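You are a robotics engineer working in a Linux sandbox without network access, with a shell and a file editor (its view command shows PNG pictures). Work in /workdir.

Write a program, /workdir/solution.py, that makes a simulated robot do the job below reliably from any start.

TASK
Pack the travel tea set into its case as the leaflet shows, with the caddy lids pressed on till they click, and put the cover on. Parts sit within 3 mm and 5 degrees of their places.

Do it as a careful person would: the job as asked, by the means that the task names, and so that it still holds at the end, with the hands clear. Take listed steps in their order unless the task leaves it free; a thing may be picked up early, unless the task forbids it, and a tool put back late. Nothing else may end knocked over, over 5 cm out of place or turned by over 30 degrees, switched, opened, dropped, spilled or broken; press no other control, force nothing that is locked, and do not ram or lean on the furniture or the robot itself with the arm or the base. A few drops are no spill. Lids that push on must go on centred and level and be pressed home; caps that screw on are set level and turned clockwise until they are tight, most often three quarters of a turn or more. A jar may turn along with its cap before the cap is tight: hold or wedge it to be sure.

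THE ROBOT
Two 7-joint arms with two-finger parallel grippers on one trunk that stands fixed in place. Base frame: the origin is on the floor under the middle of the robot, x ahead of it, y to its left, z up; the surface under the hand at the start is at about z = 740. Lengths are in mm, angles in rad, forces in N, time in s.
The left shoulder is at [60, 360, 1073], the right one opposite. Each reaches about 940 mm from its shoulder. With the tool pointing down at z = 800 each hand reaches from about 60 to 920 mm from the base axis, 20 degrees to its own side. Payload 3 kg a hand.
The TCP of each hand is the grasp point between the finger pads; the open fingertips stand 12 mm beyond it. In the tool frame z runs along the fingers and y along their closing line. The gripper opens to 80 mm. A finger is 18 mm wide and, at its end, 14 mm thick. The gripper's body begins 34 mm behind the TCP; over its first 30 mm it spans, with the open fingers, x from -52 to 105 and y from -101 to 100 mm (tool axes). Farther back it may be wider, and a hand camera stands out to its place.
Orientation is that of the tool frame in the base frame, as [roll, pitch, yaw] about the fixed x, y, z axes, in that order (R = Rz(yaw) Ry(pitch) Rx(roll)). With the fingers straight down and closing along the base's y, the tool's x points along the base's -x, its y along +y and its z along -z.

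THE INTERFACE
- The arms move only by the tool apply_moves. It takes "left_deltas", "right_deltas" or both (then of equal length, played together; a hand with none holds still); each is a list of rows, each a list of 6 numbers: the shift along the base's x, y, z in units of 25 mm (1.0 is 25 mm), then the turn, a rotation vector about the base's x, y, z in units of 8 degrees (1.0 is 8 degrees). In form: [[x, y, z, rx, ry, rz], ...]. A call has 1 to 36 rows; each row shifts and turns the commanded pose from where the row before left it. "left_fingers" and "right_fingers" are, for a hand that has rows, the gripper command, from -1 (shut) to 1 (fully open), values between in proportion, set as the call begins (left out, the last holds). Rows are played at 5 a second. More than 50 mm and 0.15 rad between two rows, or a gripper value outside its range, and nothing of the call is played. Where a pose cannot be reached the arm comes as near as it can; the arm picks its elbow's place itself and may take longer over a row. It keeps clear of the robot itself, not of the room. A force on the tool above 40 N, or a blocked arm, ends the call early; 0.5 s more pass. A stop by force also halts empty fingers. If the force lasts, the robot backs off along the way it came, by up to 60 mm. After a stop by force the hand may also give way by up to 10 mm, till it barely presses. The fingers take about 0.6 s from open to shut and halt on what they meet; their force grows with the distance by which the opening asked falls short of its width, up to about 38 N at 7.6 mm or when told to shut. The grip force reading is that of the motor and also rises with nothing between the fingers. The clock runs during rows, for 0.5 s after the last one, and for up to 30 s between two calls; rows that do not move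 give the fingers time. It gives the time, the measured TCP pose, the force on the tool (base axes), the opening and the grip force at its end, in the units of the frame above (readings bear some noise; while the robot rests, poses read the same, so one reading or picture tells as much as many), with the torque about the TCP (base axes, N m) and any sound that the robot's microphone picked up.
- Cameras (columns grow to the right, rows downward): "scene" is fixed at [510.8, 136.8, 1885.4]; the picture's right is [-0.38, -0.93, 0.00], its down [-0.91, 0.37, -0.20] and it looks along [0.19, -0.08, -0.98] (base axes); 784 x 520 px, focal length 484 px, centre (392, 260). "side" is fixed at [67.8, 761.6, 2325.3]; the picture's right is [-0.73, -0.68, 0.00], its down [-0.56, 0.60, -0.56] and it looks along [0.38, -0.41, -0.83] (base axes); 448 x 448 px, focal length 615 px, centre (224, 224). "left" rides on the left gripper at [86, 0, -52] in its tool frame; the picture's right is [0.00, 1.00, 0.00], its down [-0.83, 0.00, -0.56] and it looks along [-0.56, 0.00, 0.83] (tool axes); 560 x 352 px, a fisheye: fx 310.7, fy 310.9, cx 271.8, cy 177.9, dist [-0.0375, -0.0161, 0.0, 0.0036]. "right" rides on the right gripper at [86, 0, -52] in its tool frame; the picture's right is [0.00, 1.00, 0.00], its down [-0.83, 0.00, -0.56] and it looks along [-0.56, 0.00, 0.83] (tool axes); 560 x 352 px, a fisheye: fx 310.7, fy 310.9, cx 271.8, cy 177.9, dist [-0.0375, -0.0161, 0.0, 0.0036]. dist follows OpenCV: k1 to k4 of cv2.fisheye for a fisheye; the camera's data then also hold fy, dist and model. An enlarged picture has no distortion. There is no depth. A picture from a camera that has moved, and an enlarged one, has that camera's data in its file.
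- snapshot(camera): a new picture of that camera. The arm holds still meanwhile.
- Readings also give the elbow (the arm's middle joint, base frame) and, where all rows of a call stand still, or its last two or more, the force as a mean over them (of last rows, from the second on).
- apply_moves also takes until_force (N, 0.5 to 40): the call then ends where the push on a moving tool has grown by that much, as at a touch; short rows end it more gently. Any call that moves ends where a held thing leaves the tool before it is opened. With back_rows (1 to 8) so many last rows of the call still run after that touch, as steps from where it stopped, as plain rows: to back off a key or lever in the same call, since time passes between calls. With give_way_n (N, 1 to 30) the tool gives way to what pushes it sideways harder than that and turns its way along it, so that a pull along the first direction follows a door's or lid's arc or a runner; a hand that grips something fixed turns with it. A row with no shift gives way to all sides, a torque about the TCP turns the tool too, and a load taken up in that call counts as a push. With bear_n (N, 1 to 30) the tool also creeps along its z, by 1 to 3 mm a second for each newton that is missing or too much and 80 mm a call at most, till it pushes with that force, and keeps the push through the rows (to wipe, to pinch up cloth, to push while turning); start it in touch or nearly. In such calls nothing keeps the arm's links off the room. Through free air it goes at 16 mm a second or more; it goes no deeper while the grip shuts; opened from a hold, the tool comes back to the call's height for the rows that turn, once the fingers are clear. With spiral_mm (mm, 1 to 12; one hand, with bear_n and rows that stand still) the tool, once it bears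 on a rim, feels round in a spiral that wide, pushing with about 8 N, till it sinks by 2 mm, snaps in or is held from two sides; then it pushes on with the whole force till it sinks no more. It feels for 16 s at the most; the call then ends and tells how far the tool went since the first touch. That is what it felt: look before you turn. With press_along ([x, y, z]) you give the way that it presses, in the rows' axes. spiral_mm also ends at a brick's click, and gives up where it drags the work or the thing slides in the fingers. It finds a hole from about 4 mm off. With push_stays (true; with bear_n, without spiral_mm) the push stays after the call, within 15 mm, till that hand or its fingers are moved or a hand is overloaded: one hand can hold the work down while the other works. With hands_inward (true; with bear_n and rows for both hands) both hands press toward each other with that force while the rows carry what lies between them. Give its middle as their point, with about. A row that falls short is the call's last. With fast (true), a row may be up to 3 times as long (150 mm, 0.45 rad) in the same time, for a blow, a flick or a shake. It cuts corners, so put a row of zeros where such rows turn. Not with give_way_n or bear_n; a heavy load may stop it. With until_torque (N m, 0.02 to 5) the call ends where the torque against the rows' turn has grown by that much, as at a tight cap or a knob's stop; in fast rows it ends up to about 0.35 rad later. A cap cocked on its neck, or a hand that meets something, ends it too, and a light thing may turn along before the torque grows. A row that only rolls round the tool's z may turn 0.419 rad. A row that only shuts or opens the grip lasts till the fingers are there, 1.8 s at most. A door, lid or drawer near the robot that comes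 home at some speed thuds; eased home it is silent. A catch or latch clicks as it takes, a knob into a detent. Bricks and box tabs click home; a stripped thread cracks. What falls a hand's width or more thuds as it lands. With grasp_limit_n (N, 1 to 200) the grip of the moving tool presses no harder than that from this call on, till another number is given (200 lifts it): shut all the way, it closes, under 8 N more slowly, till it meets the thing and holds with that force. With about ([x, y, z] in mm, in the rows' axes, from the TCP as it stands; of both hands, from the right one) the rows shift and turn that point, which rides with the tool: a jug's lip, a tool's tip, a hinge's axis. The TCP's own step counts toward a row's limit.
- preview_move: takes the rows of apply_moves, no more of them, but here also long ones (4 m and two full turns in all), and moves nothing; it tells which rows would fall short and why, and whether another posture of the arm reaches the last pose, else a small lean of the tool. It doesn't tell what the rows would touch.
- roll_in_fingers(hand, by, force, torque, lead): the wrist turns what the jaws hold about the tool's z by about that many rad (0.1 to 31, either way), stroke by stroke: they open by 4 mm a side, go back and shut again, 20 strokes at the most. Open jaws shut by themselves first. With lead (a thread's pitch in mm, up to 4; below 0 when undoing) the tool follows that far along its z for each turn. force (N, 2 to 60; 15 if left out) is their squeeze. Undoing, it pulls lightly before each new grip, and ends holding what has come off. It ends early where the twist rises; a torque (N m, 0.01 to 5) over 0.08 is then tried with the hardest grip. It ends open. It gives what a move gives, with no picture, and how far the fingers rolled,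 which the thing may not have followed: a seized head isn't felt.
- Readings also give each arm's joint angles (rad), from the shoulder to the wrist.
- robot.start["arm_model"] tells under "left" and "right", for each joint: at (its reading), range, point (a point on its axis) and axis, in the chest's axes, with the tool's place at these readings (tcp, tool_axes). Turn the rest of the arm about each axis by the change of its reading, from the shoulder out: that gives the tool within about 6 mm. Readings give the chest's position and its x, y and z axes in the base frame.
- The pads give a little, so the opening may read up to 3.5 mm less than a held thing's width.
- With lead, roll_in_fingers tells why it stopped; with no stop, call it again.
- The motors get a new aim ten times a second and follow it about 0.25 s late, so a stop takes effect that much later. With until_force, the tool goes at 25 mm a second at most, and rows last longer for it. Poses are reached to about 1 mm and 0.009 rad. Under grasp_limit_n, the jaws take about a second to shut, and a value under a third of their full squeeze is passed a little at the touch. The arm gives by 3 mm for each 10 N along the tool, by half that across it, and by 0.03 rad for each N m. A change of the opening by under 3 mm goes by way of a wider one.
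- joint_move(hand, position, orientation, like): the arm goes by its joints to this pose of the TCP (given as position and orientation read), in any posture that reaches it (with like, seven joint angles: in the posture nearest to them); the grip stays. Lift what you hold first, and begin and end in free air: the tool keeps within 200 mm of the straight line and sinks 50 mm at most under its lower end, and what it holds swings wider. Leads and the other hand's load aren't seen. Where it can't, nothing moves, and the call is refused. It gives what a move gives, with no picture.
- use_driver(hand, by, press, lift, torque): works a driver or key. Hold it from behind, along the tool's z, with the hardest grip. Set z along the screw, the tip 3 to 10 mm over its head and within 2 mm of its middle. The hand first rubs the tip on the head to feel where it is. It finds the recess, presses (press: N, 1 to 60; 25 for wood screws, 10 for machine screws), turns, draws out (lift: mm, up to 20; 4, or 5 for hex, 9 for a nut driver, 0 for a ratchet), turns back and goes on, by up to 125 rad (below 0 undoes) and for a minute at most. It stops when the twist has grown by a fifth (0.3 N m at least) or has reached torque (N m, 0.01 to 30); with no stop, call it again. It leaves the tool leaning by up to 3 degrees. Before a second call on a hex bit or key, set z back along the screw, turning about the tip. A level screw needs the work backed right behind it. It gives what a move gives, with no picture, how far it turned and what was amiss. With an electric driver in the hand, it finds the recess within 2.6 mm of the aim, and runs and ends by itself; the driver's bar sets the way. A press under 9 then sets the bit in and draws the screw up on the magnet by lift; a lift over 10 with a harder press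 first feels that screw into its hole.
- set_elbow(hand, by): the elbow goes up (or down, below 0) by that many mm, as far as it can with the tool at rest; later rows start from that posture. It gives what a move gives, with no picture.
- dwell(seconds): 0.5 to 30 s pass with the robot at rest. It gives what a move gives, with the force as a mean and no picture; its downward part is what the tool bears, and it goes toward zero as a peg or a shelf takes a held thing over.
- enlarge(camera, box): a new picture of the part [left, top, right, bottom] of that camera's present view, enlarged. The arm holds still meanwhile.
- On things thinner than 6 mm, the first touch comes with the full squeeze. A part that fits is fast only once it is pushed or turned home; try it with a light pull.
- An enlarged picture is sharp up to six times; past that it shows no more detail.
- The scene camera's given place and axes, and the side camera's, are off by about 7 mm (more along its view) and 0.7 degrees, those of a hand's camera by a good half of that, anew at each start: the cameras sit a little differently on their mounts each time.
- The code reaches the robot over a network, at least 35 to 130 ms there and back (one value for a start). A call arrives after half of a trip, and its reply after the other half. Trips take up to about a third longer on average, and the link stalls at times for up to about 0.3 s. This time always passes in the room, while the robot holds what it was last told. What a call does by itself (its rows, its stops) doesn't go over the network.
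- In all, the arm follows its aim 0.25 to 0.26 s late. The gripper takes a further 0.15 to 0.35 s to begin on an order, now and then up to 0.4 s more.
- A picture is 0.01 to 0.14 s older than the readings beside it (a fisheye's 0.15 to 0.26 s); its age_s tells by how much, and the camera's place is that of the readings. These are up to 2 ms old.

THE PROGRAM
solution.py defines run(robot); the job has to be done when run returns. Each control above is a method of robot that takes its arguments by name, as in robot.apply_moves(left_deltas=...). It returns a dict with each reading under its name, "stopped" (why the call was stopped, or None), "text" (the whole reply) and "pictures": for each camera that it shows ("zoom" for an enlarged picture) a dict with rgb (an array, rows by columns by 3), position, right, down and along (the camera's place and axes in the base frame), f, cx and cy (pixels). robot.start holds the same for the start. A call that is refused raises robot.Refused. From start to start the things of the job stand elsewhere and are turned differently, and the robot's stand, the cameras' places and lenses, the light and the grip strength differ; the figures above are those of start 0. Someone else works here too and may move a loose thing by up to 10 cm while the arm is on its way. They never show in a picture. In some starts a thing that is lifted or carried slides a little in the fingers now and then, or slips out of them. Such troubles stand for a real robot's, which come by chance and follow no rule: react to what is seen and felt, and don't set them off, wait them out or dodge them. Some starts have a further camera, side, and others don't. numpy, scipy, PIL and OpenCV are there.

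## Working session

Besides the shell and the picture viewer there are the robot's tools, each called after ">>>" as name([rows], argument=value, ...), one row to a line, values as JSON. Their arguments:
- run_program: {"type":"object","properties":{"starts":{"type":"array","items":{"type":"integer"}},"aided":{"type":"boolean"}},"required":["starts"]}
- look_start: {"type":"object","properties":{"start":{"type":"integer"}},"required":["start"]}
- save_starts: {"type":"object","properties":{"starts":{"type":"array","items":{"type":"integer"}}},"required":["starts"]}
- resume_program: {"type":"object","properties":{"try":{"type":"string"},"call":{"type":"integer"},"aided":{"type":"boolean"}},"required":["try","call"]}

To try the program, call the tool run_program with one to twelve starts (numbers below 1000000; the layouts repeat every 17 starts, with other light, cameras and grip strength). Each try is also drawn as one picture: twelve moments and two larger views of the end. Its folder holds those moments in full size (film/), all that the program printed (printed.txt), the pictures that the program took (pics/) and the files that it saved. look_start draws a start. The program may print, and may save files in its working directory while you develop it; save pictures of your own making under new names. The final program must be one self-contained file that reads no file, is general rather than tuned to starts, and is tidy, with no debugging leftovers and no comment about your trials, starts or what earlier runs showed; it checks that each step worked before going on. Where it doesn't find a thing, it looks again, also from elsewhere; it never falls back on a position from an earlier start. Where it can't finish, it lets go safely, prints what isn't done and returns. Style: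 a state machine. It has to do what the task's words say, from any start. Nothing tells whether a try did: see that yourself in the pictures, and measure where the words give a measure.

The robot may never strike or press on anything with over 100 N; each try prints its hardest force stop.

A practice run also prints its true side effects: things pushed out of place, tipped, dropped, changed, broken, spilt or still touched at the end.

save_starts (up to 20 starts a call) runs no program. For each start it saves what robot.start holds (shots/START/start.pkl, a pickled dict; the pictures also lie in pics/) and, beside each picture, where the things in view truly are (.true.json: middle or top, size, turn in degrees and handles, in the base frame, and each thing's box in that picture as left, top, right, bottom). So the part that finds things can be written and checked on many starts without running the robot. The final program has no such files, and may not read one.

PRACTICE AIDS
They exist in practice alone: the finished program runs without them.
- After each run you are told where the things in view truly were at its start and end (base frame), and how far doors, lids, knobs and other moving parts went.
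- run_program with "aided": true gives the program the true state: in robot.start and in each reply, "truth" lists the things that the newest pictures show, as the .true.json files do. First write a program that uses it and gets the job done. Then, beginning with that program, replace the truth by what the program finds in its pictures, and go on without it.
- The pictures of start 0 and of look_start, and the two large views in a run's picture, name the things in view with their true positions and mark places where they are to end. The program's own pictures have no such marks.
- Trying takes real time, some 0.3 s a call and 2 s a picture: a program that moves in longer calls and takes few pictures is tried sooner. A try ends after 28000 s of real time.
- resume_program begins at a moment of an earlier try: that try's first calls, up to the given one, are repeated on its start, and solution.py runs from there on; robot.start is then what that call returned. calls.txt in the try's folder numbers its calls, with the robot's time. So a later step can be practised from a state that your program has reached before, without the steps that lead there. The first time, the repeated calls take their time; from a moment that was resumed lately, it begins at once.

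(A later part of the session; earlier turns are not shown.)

```bash
cd /workdir && sed -n 1,420p src/f_job.py; cat dev/lib.py
```

```text
# ---------------------------------------------------------------- the job

TABLE = 740.0       # about; it is measured by touch
FINGERTIP = np.array([0.0, 0.0, 12.0])
TOLERANCE = (3.0, 5 * DEG)
LEAD = 0.5          # a thing that is lowered and let go ends about so much farther from the shoulder
NESTING = 9.0       # a cup stands so much higher than the one that it sits in
EASY_REACH, FULL_REACH = 855.0, 895.0     # from a shoulder, along the table
PATIENCE = 20       # so many plans and troubles in a row, with nothing packed in between, end the job
TIME_LIMIT = 3000.0     # s


@dataclass(eq=False)
class Slot:
    """A place in the case, as the leaflet shows it."""
    step: int
    name: str
    kind: Kind
    place: tuple            # x, y and z in the case's frame
    host: "Slot" = None     # the slot whose thing it rests on
    play: float = 0.0       # how far off its host's middle it may be set
    thing: Thing = None     # what has been packed there
    corrections: int = 0    # how often it was set anew


def leaflet_slots():
    """The places in the order in which they are filled."""
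    def pocket(step, name, kind, key):
        return Slot(step, name, kind, (*POCKETS[key][:2], POCKET_FLOOR))

    def on(step, name, kind, host, height, play=0.0):
        return Slot(step, name, kind, tuple(np.add(host.place, UP * height)), host, play)

    cups = [pocket(3, f"lower cup {i}", CUP, f"cup {i}") for i in (1, 2, 3)]
    blue, red = pocket(5, "blue caddy", BLUE_CADDY, "blue"), pocket(5, "red caddy", RED_CADDY, "red")
    pitcher, teapot = pocket(7, "pitcher", PITCHER, "pitcher"), pocket(7, "teapot", TEAPOT, "teapot")
    infuser = on(8, "infuser", INFUSER, teapot, 15.5, 0.7)
    return [Slot(2, "scoop", SCOOP, (np.mean(SCOOP_SLOT[:2]), np.mean(SCOOP_SLOT[2:]), SLOT_FLOOR)), *cups,
            *(on(4, f"upper cup {i}", CUP, cup, NESTING, 1.0) for i, cup in enumerate(cups, 1)), blue, red,
            *(on(6, f"lid of the {tin.name}", CADDY_LID, tin, 50.0) for tin in (blue, red)), pitcher, teapot,
            on(8, "strainer", STRAINER, pitcher, 40.0, 0.6), infuser,
            on(9, "teapot lid", TEAPOT_LID, infuser, 37.5, 0.7), Slot(10, "cover", COVER, (0, 0, CASE_RIM))]


class State(Enum):
    CALIBRATE = auto()
    SURVEY = auto()
    LOCATE = auto()
    CHOOSE = auto()
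    APPROACH = auto()
    GRASP = auto()
    TUG = auto()
    DRAG = auto()
    PUSH = auto()
    CARRY = auto()
    SEAT = auto()
    RELEASE = auto()
    PRESS = auto()
    VERIFY = auto()
    INSPECT = auto()
    RECOVER = auto()
    PUT_BACK = auto()
    FINISH = auto()
    DONE = auto()


def surroundings(point, radius, height):
    return np.vstack([circle(*point[:2], point[2] + z, radius, radius / 3)[0] for z in (0, height)])


class Job:
    """The state machine. Each state is a method that returns the next state, or raises Trouble."""

    def __init__(self, robot):
        self.rig, self.slots, self.table = Rig(robot), leaflet_slots(), TABLE
        self.case, self.loose, self.newcomers = None, [], []
        self.search = self.first_image = self.table_top = None
        self.slot = self.plan = self.held = None
        self.doubted = np.full(3, np.inf)       # where a thing was last missed by the hand over it
        self.patience, self.clicked, self.inspected = PATIENCE, False, True

    def run(self, state=State.CALIBRATE):
        while state is not State.DONE:
            try:
                state = getattr(self, state.name.lower())()
            except (Trouble, self.rig.robot.Refused) as trouble:
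                print(f"{state.name.lower()}: {trouble}")
                self.patience -= 1
                if state is State.FINISH:
                    state = State.DONE
                else:
                    state = State.FINISH if self.exhausted() else State.RECOVER
        left = [slot.name for slot in self.slots if not slot.thing or self.misfit(slot, slot.thing) > 1]
        print("Not done: " + ", ".join(left) if left else "The tea set is packed and the cover is on.")

    # ---- what is where

    @property
    def arm(self):
        return self.plan.arm

    @property
    def idle_arm(self):
        return next(arm for arm in self.rig.arms if arm is not self.arm)

    def exhausted(self):
        return self.patience < 0 or self.rig.readings["t"] > TIME_LIMIT

    def nearest_arm(self, point):
        return min(self.rig.arms, key=lambda arm: norm(arm.shoulder - point))

    def stretch(self, points):
        """How far the points are from the nearer shoulder, along the table."""
        return np.min([norm((points - arm.shoulder)[..., :2]) for arm in self.rig.arms], 0)

    def open_slots(self):
        return [slot for slot in self.slots if not slot.thing]

    def packed(self):
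        return [slot.thing for slot in self.slots if slot.thing]

    def topmost(self):
        """The filled slots with nothing packed on them."""
        hosts = [slot.host for slot in self.slots if slot.thing]
        return [slot for slot in self.slots if slot.thing and slot not in hosts]

    def others(self, *but):
        return [thing for thing in [self.case, *self.packed(), *self.loose] if thing and thing not in but]

    def missing(self):
        wanted = [slot.kind for slot in self.open_slots()]
        for thing in self.loose:
            wanted.remove(thing.kind)
        return wanted

    def is_holding(self):
        return bool(self.held) and self.arm.width > 5 and self.arm.reading("gripper_force") > 3

    def stands_on_table(self, thing):
        return lean_of(thing.pose) < 6 * DEG and thing.position[2] < self.table + 3

    def overhang(self, point):
        """How far a small thing at the point would reach beyond the part of the table that held things at first."""
        return 25 - cv2.pointPolygonTest(self.table_top, tuple(point[:2]), True)

    def misfit(self, slot, thing):
        """How far the thing is from the slot's place, as a share of what is allowed."""
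        miss = inverse(self.case.pose @ upright(*slot.place)) @ thing.pose
        turn = abs(wrap(yaw_of(miss), thing.kind.period)) if thing.kind.period else 0.0
        return max(norm(miss[:3, 3]) / TOLERANCE[0], max(lean_of(miss), turn) / TOLERANCE[1])

    def goal(self, slot):
        """The slot's place, or the nearest to it that its host allows."""
        goal = self.case.pose @ upright(*slot.place)
        if slot.host and slot.host.thing:
            aside = (carry(slot.host.thing.pose, UP * slot.host.kind.height) - goal[:3, 3]) * (1, 1, 0)
            goal = shifted(goal, unit(aside) * max(norm(aside) - slot.play, 0))
        return goal

    def destination(self):
        """Where the held thing is aimed at: its goal, turned as planned."""
        if not self.slot:
            return self.plan.goal
        goal = self.goal(self.slot)
        goal = shifted(goal, -LEAD * heading(self.arm.bearing(goal[:3, 3])))
        spin = yaw_of(self.plan.goal) - yaw_of(goal)
        period = self.held.kind.period
        return goal @ upright(0, 0, 0, spin - wrap(spin, period) if period else spin)

    def place(self, thing, pose):
        """Notes a thing's new pose; the case takes its contents along."""
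        if thing is self.case:
            for content in self.packed():
                content.pose = pose @ inverse(thing.pose) @ content.pose
        thing.pose = pose

    def refit(self, thing, views, reach=4.0, give=np.inf, axes=np.eye(3)[:2]):
        """Fits a thing anew within reach of its known pose along two axes. Returns whether it is there.

        It keeps its height and its lean, unless the pictures put them off by more than give (mm or 1.5 degrees each).
        """
        others = self.others(thing)
        near, far = Thing(thing.kind, thing.pose), Thing(thing.kind, thing.pose)
        slide(far, views[0], others, reach, max(0.5, reach / 8), axes)
        best = near if fit_well(near, views, others) > fit_well(far, views, others) - 0.02 else far
        free = Thing(thing.kind, best.pose)
        if fit(free, views, others, FREE, (3.0, 2.0, 1.2, 0.7, 0.5)) < 0.42 and best.match < 0.42:
            return False
        change = difference(free.pose, best.pose)
        if max(abs(change[2]), norm(change[3:5]) / (1.5 * DEG)) > give and free.match > best.match + 0.03 * give:
            best = free
        self.place(thing, best.pose)
        thing.match = best.match
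        return True

    def find_case_again(self, search):
        """Follows the case if it has been moved. Under a fallen cover it cannot be seen."""
        if self.refit(self.case, [search.view], 8.0):
            return
        cover = self.missing() == [COVER] and find_cover(search)
        if cover and norm(cover.position - self.case.position) < 200:
            return
        for guess in search.guesses(CASE):
            turn = wrap(yaw_of(guess) - yaw_of(self.case.pose), np.pi)
            self.place(self.case, upright(*guess[:3, 3], yaw_of(self.case.pose) + turn))
            moved = Thing(CASE, self.case.pose)
            search.settle(moved, self.packed())
            self.place(self.case, moved.pose)
            if self.refit(self.case, [search.view]):
                return
        raise Trouble("the case is not in sight")

    # ---- plans

    def planner(self, thing, others=None, manner=Manner.LIFT):
        return Planner(self.rig.arms, thing, others or self.others(thing), self.table, manner)

    def detour(self, thing, spots, goal, later):
        """A move of the thing to one of the spots, from where the later planner takes it to the goal."""
        lift = self.planner(thing).by_way_of(spots, goal, later)
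        if lift and lift.cost < 12 or not thing.kind.mouth or not self.stands_on_table(thing):
            return lift
        return cheapest([lift, self.planner(thing, manner=Manner.HOOK).by_way_of(spots, goal, later)])

    def places(self, thing):
        """Points on the table, those first that are near the thing and near a shoulder."""
        places = [spot for spot in workspace_grid(self.table, 25.0).reshape(-1, 3)
                  if self.overhang(spot) < 0 and self.stretch(spot) < FULL_REACH]
        return np.array(sorted(places, key=lambda spot: norm(spot - thing.position) + self.stretch(spot) / 2))

    def spots(self, thing):
        """Upright poses for the thing on the table, in which it keeps away from the leaflet at the back."""
        turns = np.array([0, -25, 25, -50, 50] if thing.kind.period else [0]) * DEG
        spots = [upright(*place, yaw_of(thing.pose) + turn) for place in self.places(thing) for turn in turns]
        return [spot for spot in spots if carry(spot, thing.kind.skin)[:, 0].max() < self.table_top[..., 0].max()]

    def crowding(self, thing, points):
        """A cost for having the thing's middle over the points: other things are near, or the shoulders far."""
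        low = points * (1, 1, 0) + UP * (self.table + 12)
        gap = np.min([other.distance(low) for other in self.others(thing)], 0) - thing.kind.radius
        return np.maximum(100 - gap, 0) ** 2 / 400 + np.maximum(self.stretch(points) - 720, 0) / 30

    def sets_anew(self, slot, thing):
        """Whether a thing sits near enough to the limit of its place to be taken up again; this is counted."""
        misfit = self.misfit(slot, thing)
        if misfit < {TEAPOT: 0.65, CADDY_LID: 1.0, COVER: 1.0}.get(thing.kind, 0.8) or slot.corrections >= 2:
            return False
        slot.corrections += 1
        return misfit > 1.3 or bool(self.planner(thing).direct(self.goal(slot)))

    def candidates(self, slot):
        goal = self.goal(slot)[:3, 3]
        return sorted((thing for thing in self.loose if thing.kind is slot.kind), key=lambda t: norm(t.position - goal))

    def early_plan(self):
        """A move of the teapot, if the tall caddies, once in the case, would bar the way to it."""
        slot = next(slot for slot in self.slots if slot.kind is TEAPOT)
        earlier = [s for s in self.slots[:self.slots.index(slot)] if not s.thing]
        if [s.kind for s in earlier[:2]] != [BLUE_CADDY, RED_CADDY]:
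            return None
        teapot, goal = self.candidates(slot)[0], self.goal(slot)
        staying = [thing for thing in self.others(teapot) if thing not in self.loose
                   or all(thing.kind is not s.kind for s in earlier)]
        later = self.planner(teapot, staying + [Thing(s.kind, self.goal(s)) for s in earlier])
        late = later.direct(goal) or later.by_way_of(self.spots(teapot), goal, later)
        if late and late.cost < 16:
            return None
        early = self.detour(teapot, self.spots(teapot), goal, later)
        return early if early and (not late or early.cost < late.cost - 2) else None

    def righting_plan(self, thing):
        """A move toward standing a thing up. The hand can tilt enough to turn a flat lid over only on a caddy's top."""
        if thing.kind is CADDY_LID and lean_of(thing.pose) > 150 * DEG and thing.position[2] < self.table + 80:
            tins = [slot.thing for slot in self.topmost() if slot.kind in (BLUE_CADDY, RED_CADDY)]
            perches = [tin.position + UP * (tin.kind.height + thing.kind.height) for tin in tins]
            return cheapest([self.planner(thing).direct(make_pose(perch, UPSIDE_DOWN)) for perch in perches])
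        places, chosen = self.places(thing), []
        costs = self.crowding(thing, places) + np.arange(len(places)) / 100
        for i in np.argsort(costs):
            if len(chosen) < 10 and costs[i] < costs.min() + 12 and all(norm(places[i] - places[chosen]) > 60):
                chosen.append(i)
        plan = self.planner(thing).righting(places[chosen], costs[chosen] - costs.min())
        needs_room = plan and lean_of(plan.goal) > 150 * DEG
        return needs_room and self.clearing_plan(thing) or plan

    def push_plan(self, thing):
        """A push into the open, for a thing on the table that the fingers cannot get round."""
        def crowding(point):
            return self.crowding(thing, point) + max(self.overhang(point), 0)

        on_table = thing.skin()[:, 2].min() < self.table + 3
        return self.planner(thing, manner=Manner.PUSH).push(crowding) if on_table else None

    def clearing_plan(self, thing):
        """A move that takes one of the thing's neighbours out of the way."""
        def gap(other):
            return other.distance(thing.middle)

        for other in sorted((other for other in self.loose if other is not thing and gap(other) < 125), key=gap):
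            goal = self.goal(next(slot for slot in self.open_slots() if slot.kind is other.kind))
            moved = [Thing(other.kind, spot) for spot in self.spots(other)]
            for far in (185, gap(other) + 45):
                spots = [there.pose for there in moved if gap(there) > far and not overlaps(there, self.others(other))]
                plan = self.detour(other, spots, goal, self.planner(other))
                if plan:
                    return plan
        return None

    def case_plan(self):
        """A tug on the case, if it stands so far out that a place in it is hard to reach."""
        slots = self.open_slots()
        places = np.array([slot.place for slot in slots])
        shoulders = np.array([self.nearest_arm(self.candidates(slot)[0].position).shoulder for slot in slots])

        def stretch(pose):
            return norm((carry(pose, places) - shoulders)[:, :2]).max()

        if stretch(self.case.pose) < EASY_REACH + 12 or any(slot.thing for slot in self.slots[1:4]):
            return None
        planner = self.planner(self.case, self.loose, Manner.TUG)
        steps = [np.array([x, y, 0, 0, 0, turn * DEG]) for x in range(-130, 1, 10) for y in range(-60, 61, 10)
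                 for turn in (0, -6, 6, -12, 12)]
        goals = (nudged(self.case.pose, step) for step in sorted(steps, key=lambda s: norm(s[:2]) + 50 * abs(s[5])))
        plans = (planner.direct(goal) for goal in goals if stretch(goal) < EASY_REACH)
        return next(filter(None, plans), None)

    def drag_plan(self, cover):
        """A pull on the cover's top that brings its handle within reach."""
        arm = self.nearest_arm(cover.position)
        inward = (arm.shoulder - cover.position) * (1, 1, 0)
        axes = tool_axes(arm.bearing(cover.position), -26 * DEG)
        tool = make_pose(cover.position + 74 * unit(inward) + UP * COVER_TOP - axes @ FINGERTIP, axes)
        if norm(inward) < 880 or not arm.reaches(tool):
            return None
        goal = shifted(cover.pose, inward - 850 * unit(inward))
        return Plan(arm, cover, goal, inverse(cover.pose) @ tool, 0.0, Manner.DRAG, 0.0)

    def best_move(self, pairs, due):
        """For pairs of a thing and a slot: the best plan, and its slot if it ends there."""
        thing, slot = pairs[0]
        options = [(self.planner(t).direct(self.goal(s)), s) for t, s in pairs if s in due and not t.toppled]
        plan, target = min((option for option in options if option[0]), key=lambda o: o[0].cost, default=(None, None))
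        if plan and (plan.cost < 12 or thing.kind is COVER):
            return plan, target
        if thing.kind is COVER and self.stands_on_table(thing):
            detour = self.drag_plan(thing)
        else:
            detour = (self.righting_plan(thing) if thing.toppled
                      else self.detour(thing, self.spots(thing), self.goal(slot), self.planner(thing)))
            if not (plan or detour):
                detour = self.push_plan(thing) or self.clearing_plan(thing)
        if not (plan or detour):
            raise Trouble(f"no way to take the {slot.name}")
        return (detour, None) if cheapest([plan, detour]) is detour else (plan, target)

    # ---- moves and looks

    def travel(self, arm, target, opening=None):
        """Up, across and down to the target, high enough for the hand and what it holds."""
        arm.leave_home()
        held = self.held if self.plan and arm is self.arm else None
        relief = Relief(self.others(held), self.table)
        points = hand_points(arm.width if held else FULL_OPENING)
        if held:
            points = np.vstack([points, carry(inverse(self.plan.grasp), held.kind.skin)])
        stops, path = arm.way(arm.pose, target, bool(held) and held.kind is COVER)
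        level = (path[:, 2, 3] + relief.rise(path, points, 16)).max() + 12
        stops = [shifted(stop, UP * max(level - stop[2, 3], 0)) for stop in stops]
        arm.move(*stops, target, opening=opening, stride=32.0 if held else 46.0, rest=2)

    def park(self, but=None):
        for arm in self.rig.arms:
            if arm is not but or arm.twisted:
                arm.park()

    def come_down(self):
        """Lowers the fingers to their planned place at the thing."""
        arm, thing = self.arm, self.plan.thing
        pick = thing.pose @ self.plan.grasp
        above = self.over(thing, pick, 16)
        arm.move(above)
        arm.trim(above, tolerance=0.8, tries=2)
        if arm.play([pick], 8.0, until_force=7.0):
            raise Trouble(f"the fingers met something beside the {thing.kind.name}")
        arm.trim(pick, tolerance=0.8, tries=2)

    def let_go(self):
        """Frees the fingers and draws them straight up."""
        arm, thing = self.arm, self.plan.thing
        width = arm.width + 0.6 if self.is_holding() else self.plan.opening - thing.kind.spread
        arm.grip(0.0 if self.plan.manner is Manner.HOOK else max(width, thing.kind.width) + thing.kind.spread)
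        self.held = None
        rise = self.over(thing, arm.pose, 45)[2, 3] - arm.pose[2, 3]
        arm.move(shifted(arm.pose, UP * max(rise, 10)), stride=20.0, rest=2)

    def over(self, thing, pose, clearance):
        """The tool pose raised until the TCP stands that far over the thing's top."""
        return shifted(pose, UP * (thing.skin()[:, 2].max() + clearance - pose[2, 3]))

    def raised(self, goal, margin, clearance):
        """The tool pose at which the held thing hangs that far over all that is within the margin of its goal."""
        rise = Relief(self.others(self.held), self.table).rise(goal, self.held.kind.skin, margin)
        return shifted(goal, UP * (rise + clearance)) @ self.plan.grasp

    def look_around(self, point, radius, height):
        return self.rig.look(self.arm.name, surroundings(point, radius, height))

    def look_at(self, thing, margin):
        skin = thing.skin()
        foot = np.r_[thing.middle[:2], skin[:, 2].min()]
        return self.look_around(foot, norm(skin[:, :2] - foot[:2]).max() + margin, np.ptp(skin[:, 2]))

    def measure(self, thing):
        """Fits a loose thing anew from where the hand is. Returns whether it is there."""
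        view, before = self.look_at(thing, 20.0), thing.pose
        if thing.kind in (TEAPOT, PITCHER) and self.stands_on_table(thing):
            orient(thing, view, self.others(thing), 8)
        if self.refit(thing, [view], 8.0, 4.0):
# fit viewer: python dev/fv.py OUT COLS SIZE files...   (overlay of 'after' pose; red=before)
import sys,pickle,os,glob,time
exec(''.join(open(f).read() for f in sorted(glob.glob('/workdir/src/*.py'))))
np.set_printoptions(precision=2,suppress=True,linewidth=170)
KINDS={k.name:k for k in list(globals().values()) if isinstance(k,Kind)}
def load(f):
    d=pickle.load(open(f,'rb')); views=[]
    for data,axes,eye,bl in d['views']:
        v=View(dict(data,rgb=cv2.imdecode(data['rgb'],1)),np.zeros(6),[Thing(Kind('f','b',[Block(a,b)]),p) for a,b,p in bl]); v.axes,v.eye=axes,eye; views.append(v)
    return d,views,[Thing(KINDS[n],p) for n,p in d['others']]
def draw(v,things,others,size,crop=True,label=''):
    im=v.data['rgb']; pp=np.vstack([v.project(t.skin()) for t,_ in things]); lo=np.clip(pp.min(0)-25,0,v.size-30) if crop else np.zeros(2); hi=np.clip(pp.max(0)+25,lo+20,v.size) if crop else v.size
    k=size/(hi-lo).max(); out=cv2.warpAffine(im,np.array([[k,0,-k*lo[0]],[0,k,-k*lo[1]]]),(size,size),flags=cv2.INTER_CUBIC)
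    for t,c in things:
        for p in v.outline(t,others)[1]: cv2.circle(out,tuple(np.rint((p-lo)*k).astype(int)),1,c,-1)
    cv2.putText(out,label,(3,12),0,.4,(255,255,0)); return out
def grid(ims,cols,out):
    ims=ims+[ims[0]*0]*(-len(ims)%cols); cv2.imwrite(out,np.vstack([np.hstack(ims[i:i+cols]) for i in range(0,len(ims),cols)])[...,::-1])
import ast
NAMES={'small teapot':TEAPOT,'tall infuser':INFUSER,'small teapot lid':TEAPOT_LID,'tea pitcher':PITCHER,'shallow strainer':STRAINER,'tasting cup':CUP,'red tea caddy':RED_CADDY,'blue tea caddy':BLUE_CADDY,'tea scoop':SCOOP,'case cover':COVER}
def pano(run,i=1):
    f=sorted(glob.glob(f'/workdir/runs/{run}/p[0-9]*.pkl'))[i]; data,mount=pickle.load(open(f,'rb'))
    s=pickle.load(open(sorted(glob.glob(f'/workdir/runs/{run}/s*_survey.pkl'))[0],'rb'))
    return View(dict(data,rgb=cv2.imdecode(data['rgb'],1)),mount),s
```

```bash
cd /workdir && sed -n 420,900p src/f_job.py
```

```text
        if self.refit(thing, [view], 8.0, 4.0):
            return True
        thing.pose = before
        return False

    def watch(self, point):
        """A view from the idle hand of a place on the table, and of the cover over it."""
        foot = np.r_[point[:2], self.table]
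        arm, middle = self.idle_arm, foot + UP * 50
        viewpoint = arm.viewpoint(middle, 420.0, tool_axes(-arm.side * 45 * DEG, -15 * DEG))
        if viewpoint is not None and not arm.is_near(viewpoint, 30):
            arm.swing(viewpoint, rest=2)
        return self.rig.look(arm.name, surroundings(foot, 175.0, 170.0))

    def views_of_case(self, arm, case, stands):
        """Pictures of the case; a stand is the hand's turn, tilt and lean, its aim aside and its distance."""
        views = []
        for turn, tilt, lean, aside, distance in stands:
            axes = tool_axes(arm.bearing(case.position) - arm.side * turn * DEG, tilt * DEG, lean * DEG)
            pose = arm.viewpoint(case.position + UP * CASE_TOP + aside * axes[:, 1] * (1, 1, 0), distance, axes)
            if pose is not None:
                arm.swing(pose, rest=2)
                views.append(self.rig.look(arm.name, case.middle + 1.2 * (case.skin() - case.middle)))
        return views

    def touch_cork(self, arm, case):
        """The height of the table, from a touch on the nearest corner of the case's cork."""
        corners = carry(case.pose, np.array([(x, y, CASE_TOP) for x in (-122, 122) for y in (-78, 78)]))
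        point = corners[norm(corners - arm.shoulder).argmin()]
        for tilt in np.arange(0, -25, -6) * DEG:
            pose = make_pose(point + UP * (FINGERTIP[2] + 10), tool_axes(arm.bearing(point), tilt))
            if arm.reaches(pose, 8):
                break
        arm.swing(shifted(pose, UP * 120))
        arm.move(shifted(pose, UP * 60), pose, opening=0.0)
        touched = arm.play([shifted(pose, -UP * 16)], 1.3, until_force=4.0)
        height = carry(arm.pose, finger_points(0.0))[:, 2].min() - CASE_TOP
        if not touched or abs(height - case.position[2]) > 5:
            raise Trouble("the cork is not where it was seen")
        return height

    def examine(self, kind, site, guesses):
        """Looks at a site from several sides for a thing of the kind, however it lies. Returns whether it is there."""
        arm, views = self.nearest_arm(site), [self.search.view.part(surroundings(site - UP * 40, 200.0, 100.0))]
        self.park(but=arm)
        for turn, tilt in np.array([(-40, 0), (20, 28), (90, 0)]) * DEG:
            viewpoint = arm.viewpoint(site, 260.0, tool_axes(arm.bearing(site) - arm.side * turn, tilt))
            if viewpoint is not None:
                arm.swing(viewpoint, rest=2)
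                views.append(self.rig.look(arm.name, surroundings(site - UP * 40, 90.0, 90.0)))
        places = [self.case.pose @ upright(*slot.place) for slot in self.slots]
        guesses = guesses + [place for place in places if norm(place[:2, 3] - site[:2]) < 50]
        return self.note(find_fallen(kind, site, views, self.others(), self.table, guesses))

    def note(self, thing):
        """Adds what was found, if anything, to the loose things. Returns whether there was something."""
        if thing and self.stands_on_table(thing):
            thing.pose = upright(*thing.middle[:2], self.table, yaw_of(thing.pose))
        self.loose += [thing] if thing else []
        return bool(thing)

    def overview(self):
        """Two pictures of the case's contents, from opposite sides."""
        self.park(but=self.rig.arms[0])
        views = self.views_of_case(self.rig.arms[0], self.case, ((160, 18, 0, 0, 240), (10, 0, 0, 0, 270)))
        if not self.refit(self.case, views):
            raise Trouble("the case is not where it was")
        return views

    def look_in_stacks(self):
        """Looks for a missing cup in the packed ones: one that has dropped into another is easily taken for it."""
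        cups = [slot.thing for slot in self.topmost() if slot.kind is CUP]
        views = self.overview() if cups and CUP in self.missing() else []
        for cup in cups:
            if CUP in self.missing():
                stack = [other for other in self.packed() if norm(other.position - cup.position) < 15]
                top = fit_from([cup.pose, shifted(cup.pose, UP * NESTING)], CUP, views, self.others(*stack), FREE)
                if top.match > 0.5 and top.middle[2] - cup.middle[2] > 0.6 * NESTING:
                    self.note(top)

    def look_for_missing(self):
        """Searches the table from the hands' cameras for what the scene camera did not show."""
        for arm in self.rig.arms if self.missing() else ():
            self.park(but=arm)
            for target in np.array([(720, 380, 0), (900, 340, 0), (850, 60, 0)]) * (1, arm.side, 0) + UP * self.table:
                viewpoint = arm.viewpoint(target, 380.0, tool_axes(arm.bearing(target), 15 * DEG))
                if self.missing() and viewpoint is not None:
                    arm.swing(viewpoint, rest=2)
                    view = self.rig.look(arm.name, surroundings(target, 230.0, 60.0))
                    self.loose += Search(view, self.table).find(self.missing(), self.others())

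    # ---- the states

    def calibrate(self):
        """Finds the case, and on it the table's height and the corrections of the cameras' mounts."""
        self.park()
        scene = View(self.rig.call("snapshot", camera="scene")["pictures"]["scene"], self.rig.mounts["scene"])
        guesses = Search(scene, self.table).guesses(CASE)
        if not guesses:
            raise Trouble("the case is not in sight")
        case, mounts = Thing(CASE, guesses[0]), self.rig.mounts
        for arm in self.rig.arms:
            views = self.views_of_case(arm, case, ((-40, -8, 0, 0, 280), (10, 0, -22, -110, 270), (10, 0, 22, 110, 270),
                                                   (90, 0, 14 * arm.side, 0, 260), (160, 18, 0, 0, 230)))
            for height_is_known in (False, True) if arm is self.rig.arms[0] else (True,):
                slack = [30, 30, 1e-6 if height_is_known else 5, 1e-6, 1e-6, 0.1]
                mount = calibrate(views, case, slack) if len(views) > 2 else None
                if mount is None:
                    raise Trouble(f"the {arm.name} camera's views of the case do not agree")
                if not height_is_known:
                    self.table = case.pose[2, 3] = self.touch_cork(arm, case)
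            mounts[arm.name] = mount
            arm.park()
        view = self.rig.panorama(case.middle + 1.3 * (case.skin() - case.middle))
        mount = calibrate([view], case, np.full(6, 1e-6))
        if mount is None:
            raise Trouble("the scene camera's view of the case does not agree")
        self.case, mounts["scene"] = case, mount
        return State.SURVEY

    def survey(self):
        """Finds the case, and the things that stand on the table."""
        self.park()
        view = self.rig.panorama(workspace_grid(self.table, 20.0).reshape(-1, 3))
        untouched = [thing for thing in self.loose if not self.plan or thing is not self.plan.thing]
        self.search, self.loose = Search(view, self.table), []
        self.find_case_again(self.search)
        self.loose = [thing for thing in untouched if self.search.still_shows(thing, self.others())]
        self.loose += self.search.find(self.missing(), self.others())
        if self.first_image is None:
            self.first_image, untouched = view.image, self.loose
            self.table_top = cv2.convexHull(np.float32(np.vstack([thing.skin()[:, :2] for thing in self.others()])))
        self.newcomers = [new for new in self.loose
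                          if all(norm(new.position - old.position) > 4 for old in untouched if old.kind is new.kind)]
        return State.LOCATE if self.newcomers or self.missing() else State.CHOOSE

    def locate(self):
        """Looks closely at what has turned up in a new place, and for what is missing: it may have fallen over."""
        for thing in self.newcomers:
            self.loose.remove(thing)
            if thing.kind is not COVER:
                self.examine(thing.kind, thing.middle, [thing.pose])
        if COVER in self.missing() and self.note(find_cover(self.search)):
            self.inspected &= self.misfit(self.slots[-1], self.loose[-1]) < 5
        for kind in self.missing():
            own_place = self.goal(next(slot for slot in self.open_slots() if slot.kind is kind))[:3, 3] + UP * 30
            for site in strange_sites(kind, self.search, self.first_image, self.others()) + [own_place]:
                if self.examine(kind, site, []):
                    break
        self.look_in_stacks()
        self.look_for_missing()
        return State.CHOOSE

    def choose(self):
        """Plans a move: of what has fallen, or the easiest of the leaflet's next step, or one that makes way."""
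        waiting, self.slot, self.plan = self.open_slots(), None, None
        self.patience -= 1
        if not waiting or self.exhausted():
            return State.FINISH
        due = list({slot.kind: slot for slot in reversed(waiting) if slot.step == waiting[0].step}.values())[::-1]
        pairs = [(thing, next(slot for slot in waiting if slot.kind is thing.kind)) for thing in self.loose
                 if not self.stands_on_table(thing)][:1]
        if not self.inspected and not pairs:
            return State.INSPECT
        if not self.inspected and waiting[0].kind is COVER:
            due = []
        if not pairs and not self.missing():
            self.plan = self.case_plan() or self.early_plan()
        pairs = pairs or [(thing, slot) for slot in due for thing in self.candidates(slot)[:2]]
        if not pairs:
            raise Trouble(f"the {due[0].name} is not in sight")
        if not self.plan:
            self.plan, self.slot = self.best_move(pairs, due)
        return State.APPROACH

    def approach(self):
        """Hovers over the thing and measures where it is; since the fingers may hide it, also from higher up.

        What is not seen from here is searched for anew, unless that search has just found it at the same place again.
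        """
        arm, thing, before = self.arm, self.plan.thing, self.plan.thing.pose
        self.park(but=arm)
        self.travel(arm, self.over(thing, thing.pose @ self.plan.grasp, 45), self.plan.opening)
        if self.plan.manner is Manner.PUSH or not self.measure(thing):
            arm.move(shifted(arm.pose, UP * max(HIGH - arm.pose[2, 3], 30)))
            arm.grip(FULL_OPENING)
            if not self.measure(thing) and norm(thing.middle - self.doubted) > 3:
                self.doubted = thing.middle
                raise Trouble(f"the {thing.kind.name} is not where it was")
            arm.grip(self.plan.opening, 6)
        if norm(difference(thing.pose, before)[3:]) > 8 * DEG:
            return State.CHOOSE
        return {Manner.DRAG: State.DRAG, Manner.PUSH: State.PUSH}.get(self.plan.manner, State.GRASP)

    def grasp(self):
        """Comes down and takes hold of the thing."""
        arm, thing, plan = self.arm, self.plan.thing, self.plan
        self.come_down()
        plan.pick, plan.grasp, self.held = arm.pose, inverse(thing.pose) @ arm.pose, thing
        if plan.manner is Manner.HOOK:
            arm.grip(2 * np.sqrt(thing.kind.mouth[0] ** 2 - 7 ** 2) - 26, 6)
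            return State.TUG
        arm.grip(0.0, 6, grasp_limit_n=thing.kind.squeeze)
        width = arm.width
        if not (self.is_holding() and (thing.toppled or -6 < width - thing.kind.width < 3.5)):
            self.let_go()
            raise Trouble(f"the fingers closed to {width:.0f} mm on the {thing.kind.name}")
        return State.CARRY if plan.manner is Manner.LIFT else State.TUG

    def tug(self):
        """Slides a thing that the fingers reach only by its near side."""
        arm, thing = self.arm, self.held
        limit = 20.0 if thing is self.case else 12.0
        stopped = arm.play([shifted(self.plan.goal, UP / 2) @ self.plan.grasp], 6.0, until_force=limit)
        moved = arm.pose @ inverse(self.plan.grasp)
        self.place(thing, upright(*moved[:2, 3], self.table, yaw_of(moved)))
        if stopped:
            self.let_go()
            raise Trouble(f"the {thing.kind.name} did not slide freely")
        return State.RELEASE

    def drag(self):
        """Presses the shut fingers on the cover's top and draws it nearer."""
        arm, cover = self.arm, self.plan.thing
        touch, pull = cover.pose @ self.plan.grasp, self.plan.goal[:3, 3] - cover.position
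        arm.move(shifted(touch, UP * 16))
        if not arm.play([shifted(touch, -UP * 4)], 3.0, until_force=4.0):
            raise Trouble("the cover's top is not where it was seen")
        count = int(norm(pull) / 5) + 1
        arm.apply([np.r_[pull / count, 0, 0, 0] / ROW_UNITS] * count, bear_n=14.0, press_along=[0, 0, -1])
        arm.move(shifted(arm.pose, UP * 60))
        return State.SURVEY

    def push(self):
        """Pushes a thing into the open."""
        arm, way = self.arm, self.plan.goal[:3, 3] - self.plan.thing.position
        self.come_down()
        arm.play([shifted(arm.pose, way)], 4.0, until_force=8.0)
        arm.move(shifted(arm.pose, -8 * unit(way)), shifted(arm.pose, UP * 70 - 8 * unit(way)), stride=20.0)
        return State.SURVEY

    def carry(self):
        """Brings the thing over its place, and measures both."""
        arm, thing, goal = self.arm, self.held, self.destination()
        self.travel(arm, self.raised(goal, 30, 20) if thing.kind is COVER else self.raised(goal, 8, 14))
        height = arm.pose[2, 3] - goal[2, 3] + 10
        view = self.watch(goal[:3, 3]) if thing.kind is COVER else self.look_around(goal[:3, 3], 85.0, height)
        self.plan.attempts += 1
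        thing.pose = arm.pose @ inverse(self.plan.grasp)
        if thing.kind is COVER:
            there = (self.refit(thing, [view], 4.0, 0.0) and thing.match > 0.6
                     or self.refit(thing, [view], 16.0, 0.0, arm.pose[:3, [0, 2]].T))
        else:
            there = fit_held(thing, view, self.others(thing), arm.pose[:3, 1]) > 0.4
        if not (there and self.is_holding()):
            raise Trouble(f"the {thing.kind.name} is not in the fingers as it was")
        self.plan.grasp = inverse(thing.pose) @ arm.pose
        if self.slot and not self.refit(self.case, [view]):
            raise Trouble("the case is not where it was")
        if self.slot and self.slot.host:
            host, axes = self.slot.host.thing, self.slot.host.thing.pose[:3, :3]
            self.refit(host, [view], 2.0)
            host.pose = make_pose(host.position, axes)
        return State.SEAT

    def seat(self):
        """Lowers the thing until it sits; on a rim, it feels for the opening."""
        arm, thing, goal = self.arm, self.held, self.destination()
        foot = inverse(self.plan.grasp)[:3, 3]

        def short():
            return carry(arm.pose, foot)[2] - goal[2, 3]

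        def lower(to):
            return arm.play([shifted(arm.pose, UP * (to - short()))], 5.0, until_force=6.0)

        if self.slot:
            if arm.play([self.raised(goal, 3, 3)], 16.0, until_force=8.0):
                raise Trouble(f"the {thing.kind.name} met something over its place")
            arm.trim(self.raised(goal, 3, 3), foot, turn=(0.25 if thing.kind is COVER else 0.9) * DEG)
            if self.slot.play and not lower(3.0):
                arm.trim(shifted(goal, UP * 3) @ self.plan.grasp, foot, turn=2 * DEG, tries=2)
        else:
            arm.move(self.raised(goal, 8, 14))
        lower(-2.5 if self.slot else -5.0)
        self.clicked = bool(self.rig.readings["heard"])
        allowed = 2.2 if self.slot and thing.kind is not CADDY_LID else 6.5
        if short() > allowed and self.slot and self.is_holding():
            arm.apply(np.zeros((2, 6)), bear_n=9.0, spiral_mm=3.0, press_along=[0, 0, -1])
            self.clicked = bool(self.rig.readings["heard"])
        if short() > allowed:
            raise Trouble(f"the {thing.kind.name} stopped {short():.0f} mm short of its place")
        thing.pose = goal
        return State.RELEASE

    def release(self):
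        self.let_go()
        if lean_of(self.plan.goal) > DEG:
            return State.SURVEY
        return State.PRESS if self.slot and self.slot.kind is CADDY_LID and not self.clicked else State.VERIFY

    def press(self):
        """Presses a caddy lid home with the shut fingers."""
        arm, lid = self.arm, self.plan.thing
        home = make_pose(carry(lid.pose, UP * lid.kind.height) + FINGERTIP, tool_axes(arm.split(arm.pose)[3]))
        arm.move(shifted(home, UP * 14), opening=0.0, rest=3)
        arm.trim(shifted(home, UP * 14), FINGERTIP, 0.7)
        arm.play([shifted(arm.pose, -UP * 29)], 2.0, until_force=36.0)
        self.clicked, left = bool(self.rig.readings["heard"]), arm.pose[2, 3] - home[2, 3]
        arm.move(shifted(home, UP * 45), opening=60.0, rest=2)
        if not self.clicked and left > 2.0:
            raise Trouble("the caddy lid did not click")
        return State.VERIFY

    def verify(self):
        """Looks whether the thing sits in its place; one that is off stays loose and is set anew."""
        thing, slot = self.plan.thing, self.slot
        margin = max(75.0 - thing.kind.radius, 20.0)
        view = self.watch(thing.position) if thing.kind is COVER else self.look_at(thing, margin)
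        if slot and thing.kind is not COVER:
            self.refit(self.case, [view])
        reach = 4.0 if self.plan.manner is Manner.LIFT else 12.0
        if not self.refit(thing, [view], reach, np.inf if thing.kind is CADDY_LID and self.clicked else 2.0):
            raise Trouble(f"the {thing.kind.name} is not where it was put")
        if slot and not self.sets_anew(slot, thing):
            self.loose.remove(thing)
            slot.thing, self.patience = thing, PATIENCE
            self.inspected &= self.open_slots() != self.slots[-1:]
        return State.CHOOSE

    def inspect(self):
        """Looks over the contents after a fall and before the cover hides them; what is off is packed again."""
        views, self.inspected, gone = self.overview(), True, []
        for slot in self.topmost():
            if slot.kind is PITCHER:
                orient(slot.thing, views[0], self.others(slot.thing), 3)
            there = self.refit(slot.thing, views, 3.0, 2.0)
            if not there or self.sets_anew(slot, slot.thing):
                (self.loose if there else gone).append(slot.thing)
                slot.thing, self.inspected = None, False
        if gone:
            raise Trouble("no longer in the case: " + ", ".join(thing.kind.name for thing in gone))
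        return State.CHOOSE

    def recover(self):
        """Tries once more to seat what is still held, or else puts it back; frees an empty hand."""
        if self.held and self.plan.manner is not Manner.LIFT:
            self.let_go()
        if self.is_holding():
            return State.CARRY if self.plan.attempts < 2 and self.patience > 1 else State.PUT_BACK
        if self.held and self.held.kind is not COVER and self.packed():
            self.inspected = False
        self.held = None
        for arm in self.rig.arms:
            if arm.pose[2, 3] < HIGH - 20:
                arm.move(shifted(arm.pose, UP * 60), stride=20.0)
        return State.SURVEY if self.case else State.CALIBRATE

    def put_back(self):
        """Sets the held thing down where it was taken."""
        self.travel(self.arm, shifted(self.plan.pick, UP * 25))
        self.arm.play([shifted(self.plan.pick, -UP * 4)], 5.0, until_force=6.0)
        self.held.pose = self.arm.pose @ inverse(self.plan.grasp)
        self.let_go()
        return State.SURVEY

    def finish(self):
        """Leaves the hands empty and clear."""
        if self.is_holding():
            self.put_back()
        self.park()
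        return State.DONE


def run(robot):
    Job(robot).run()
```

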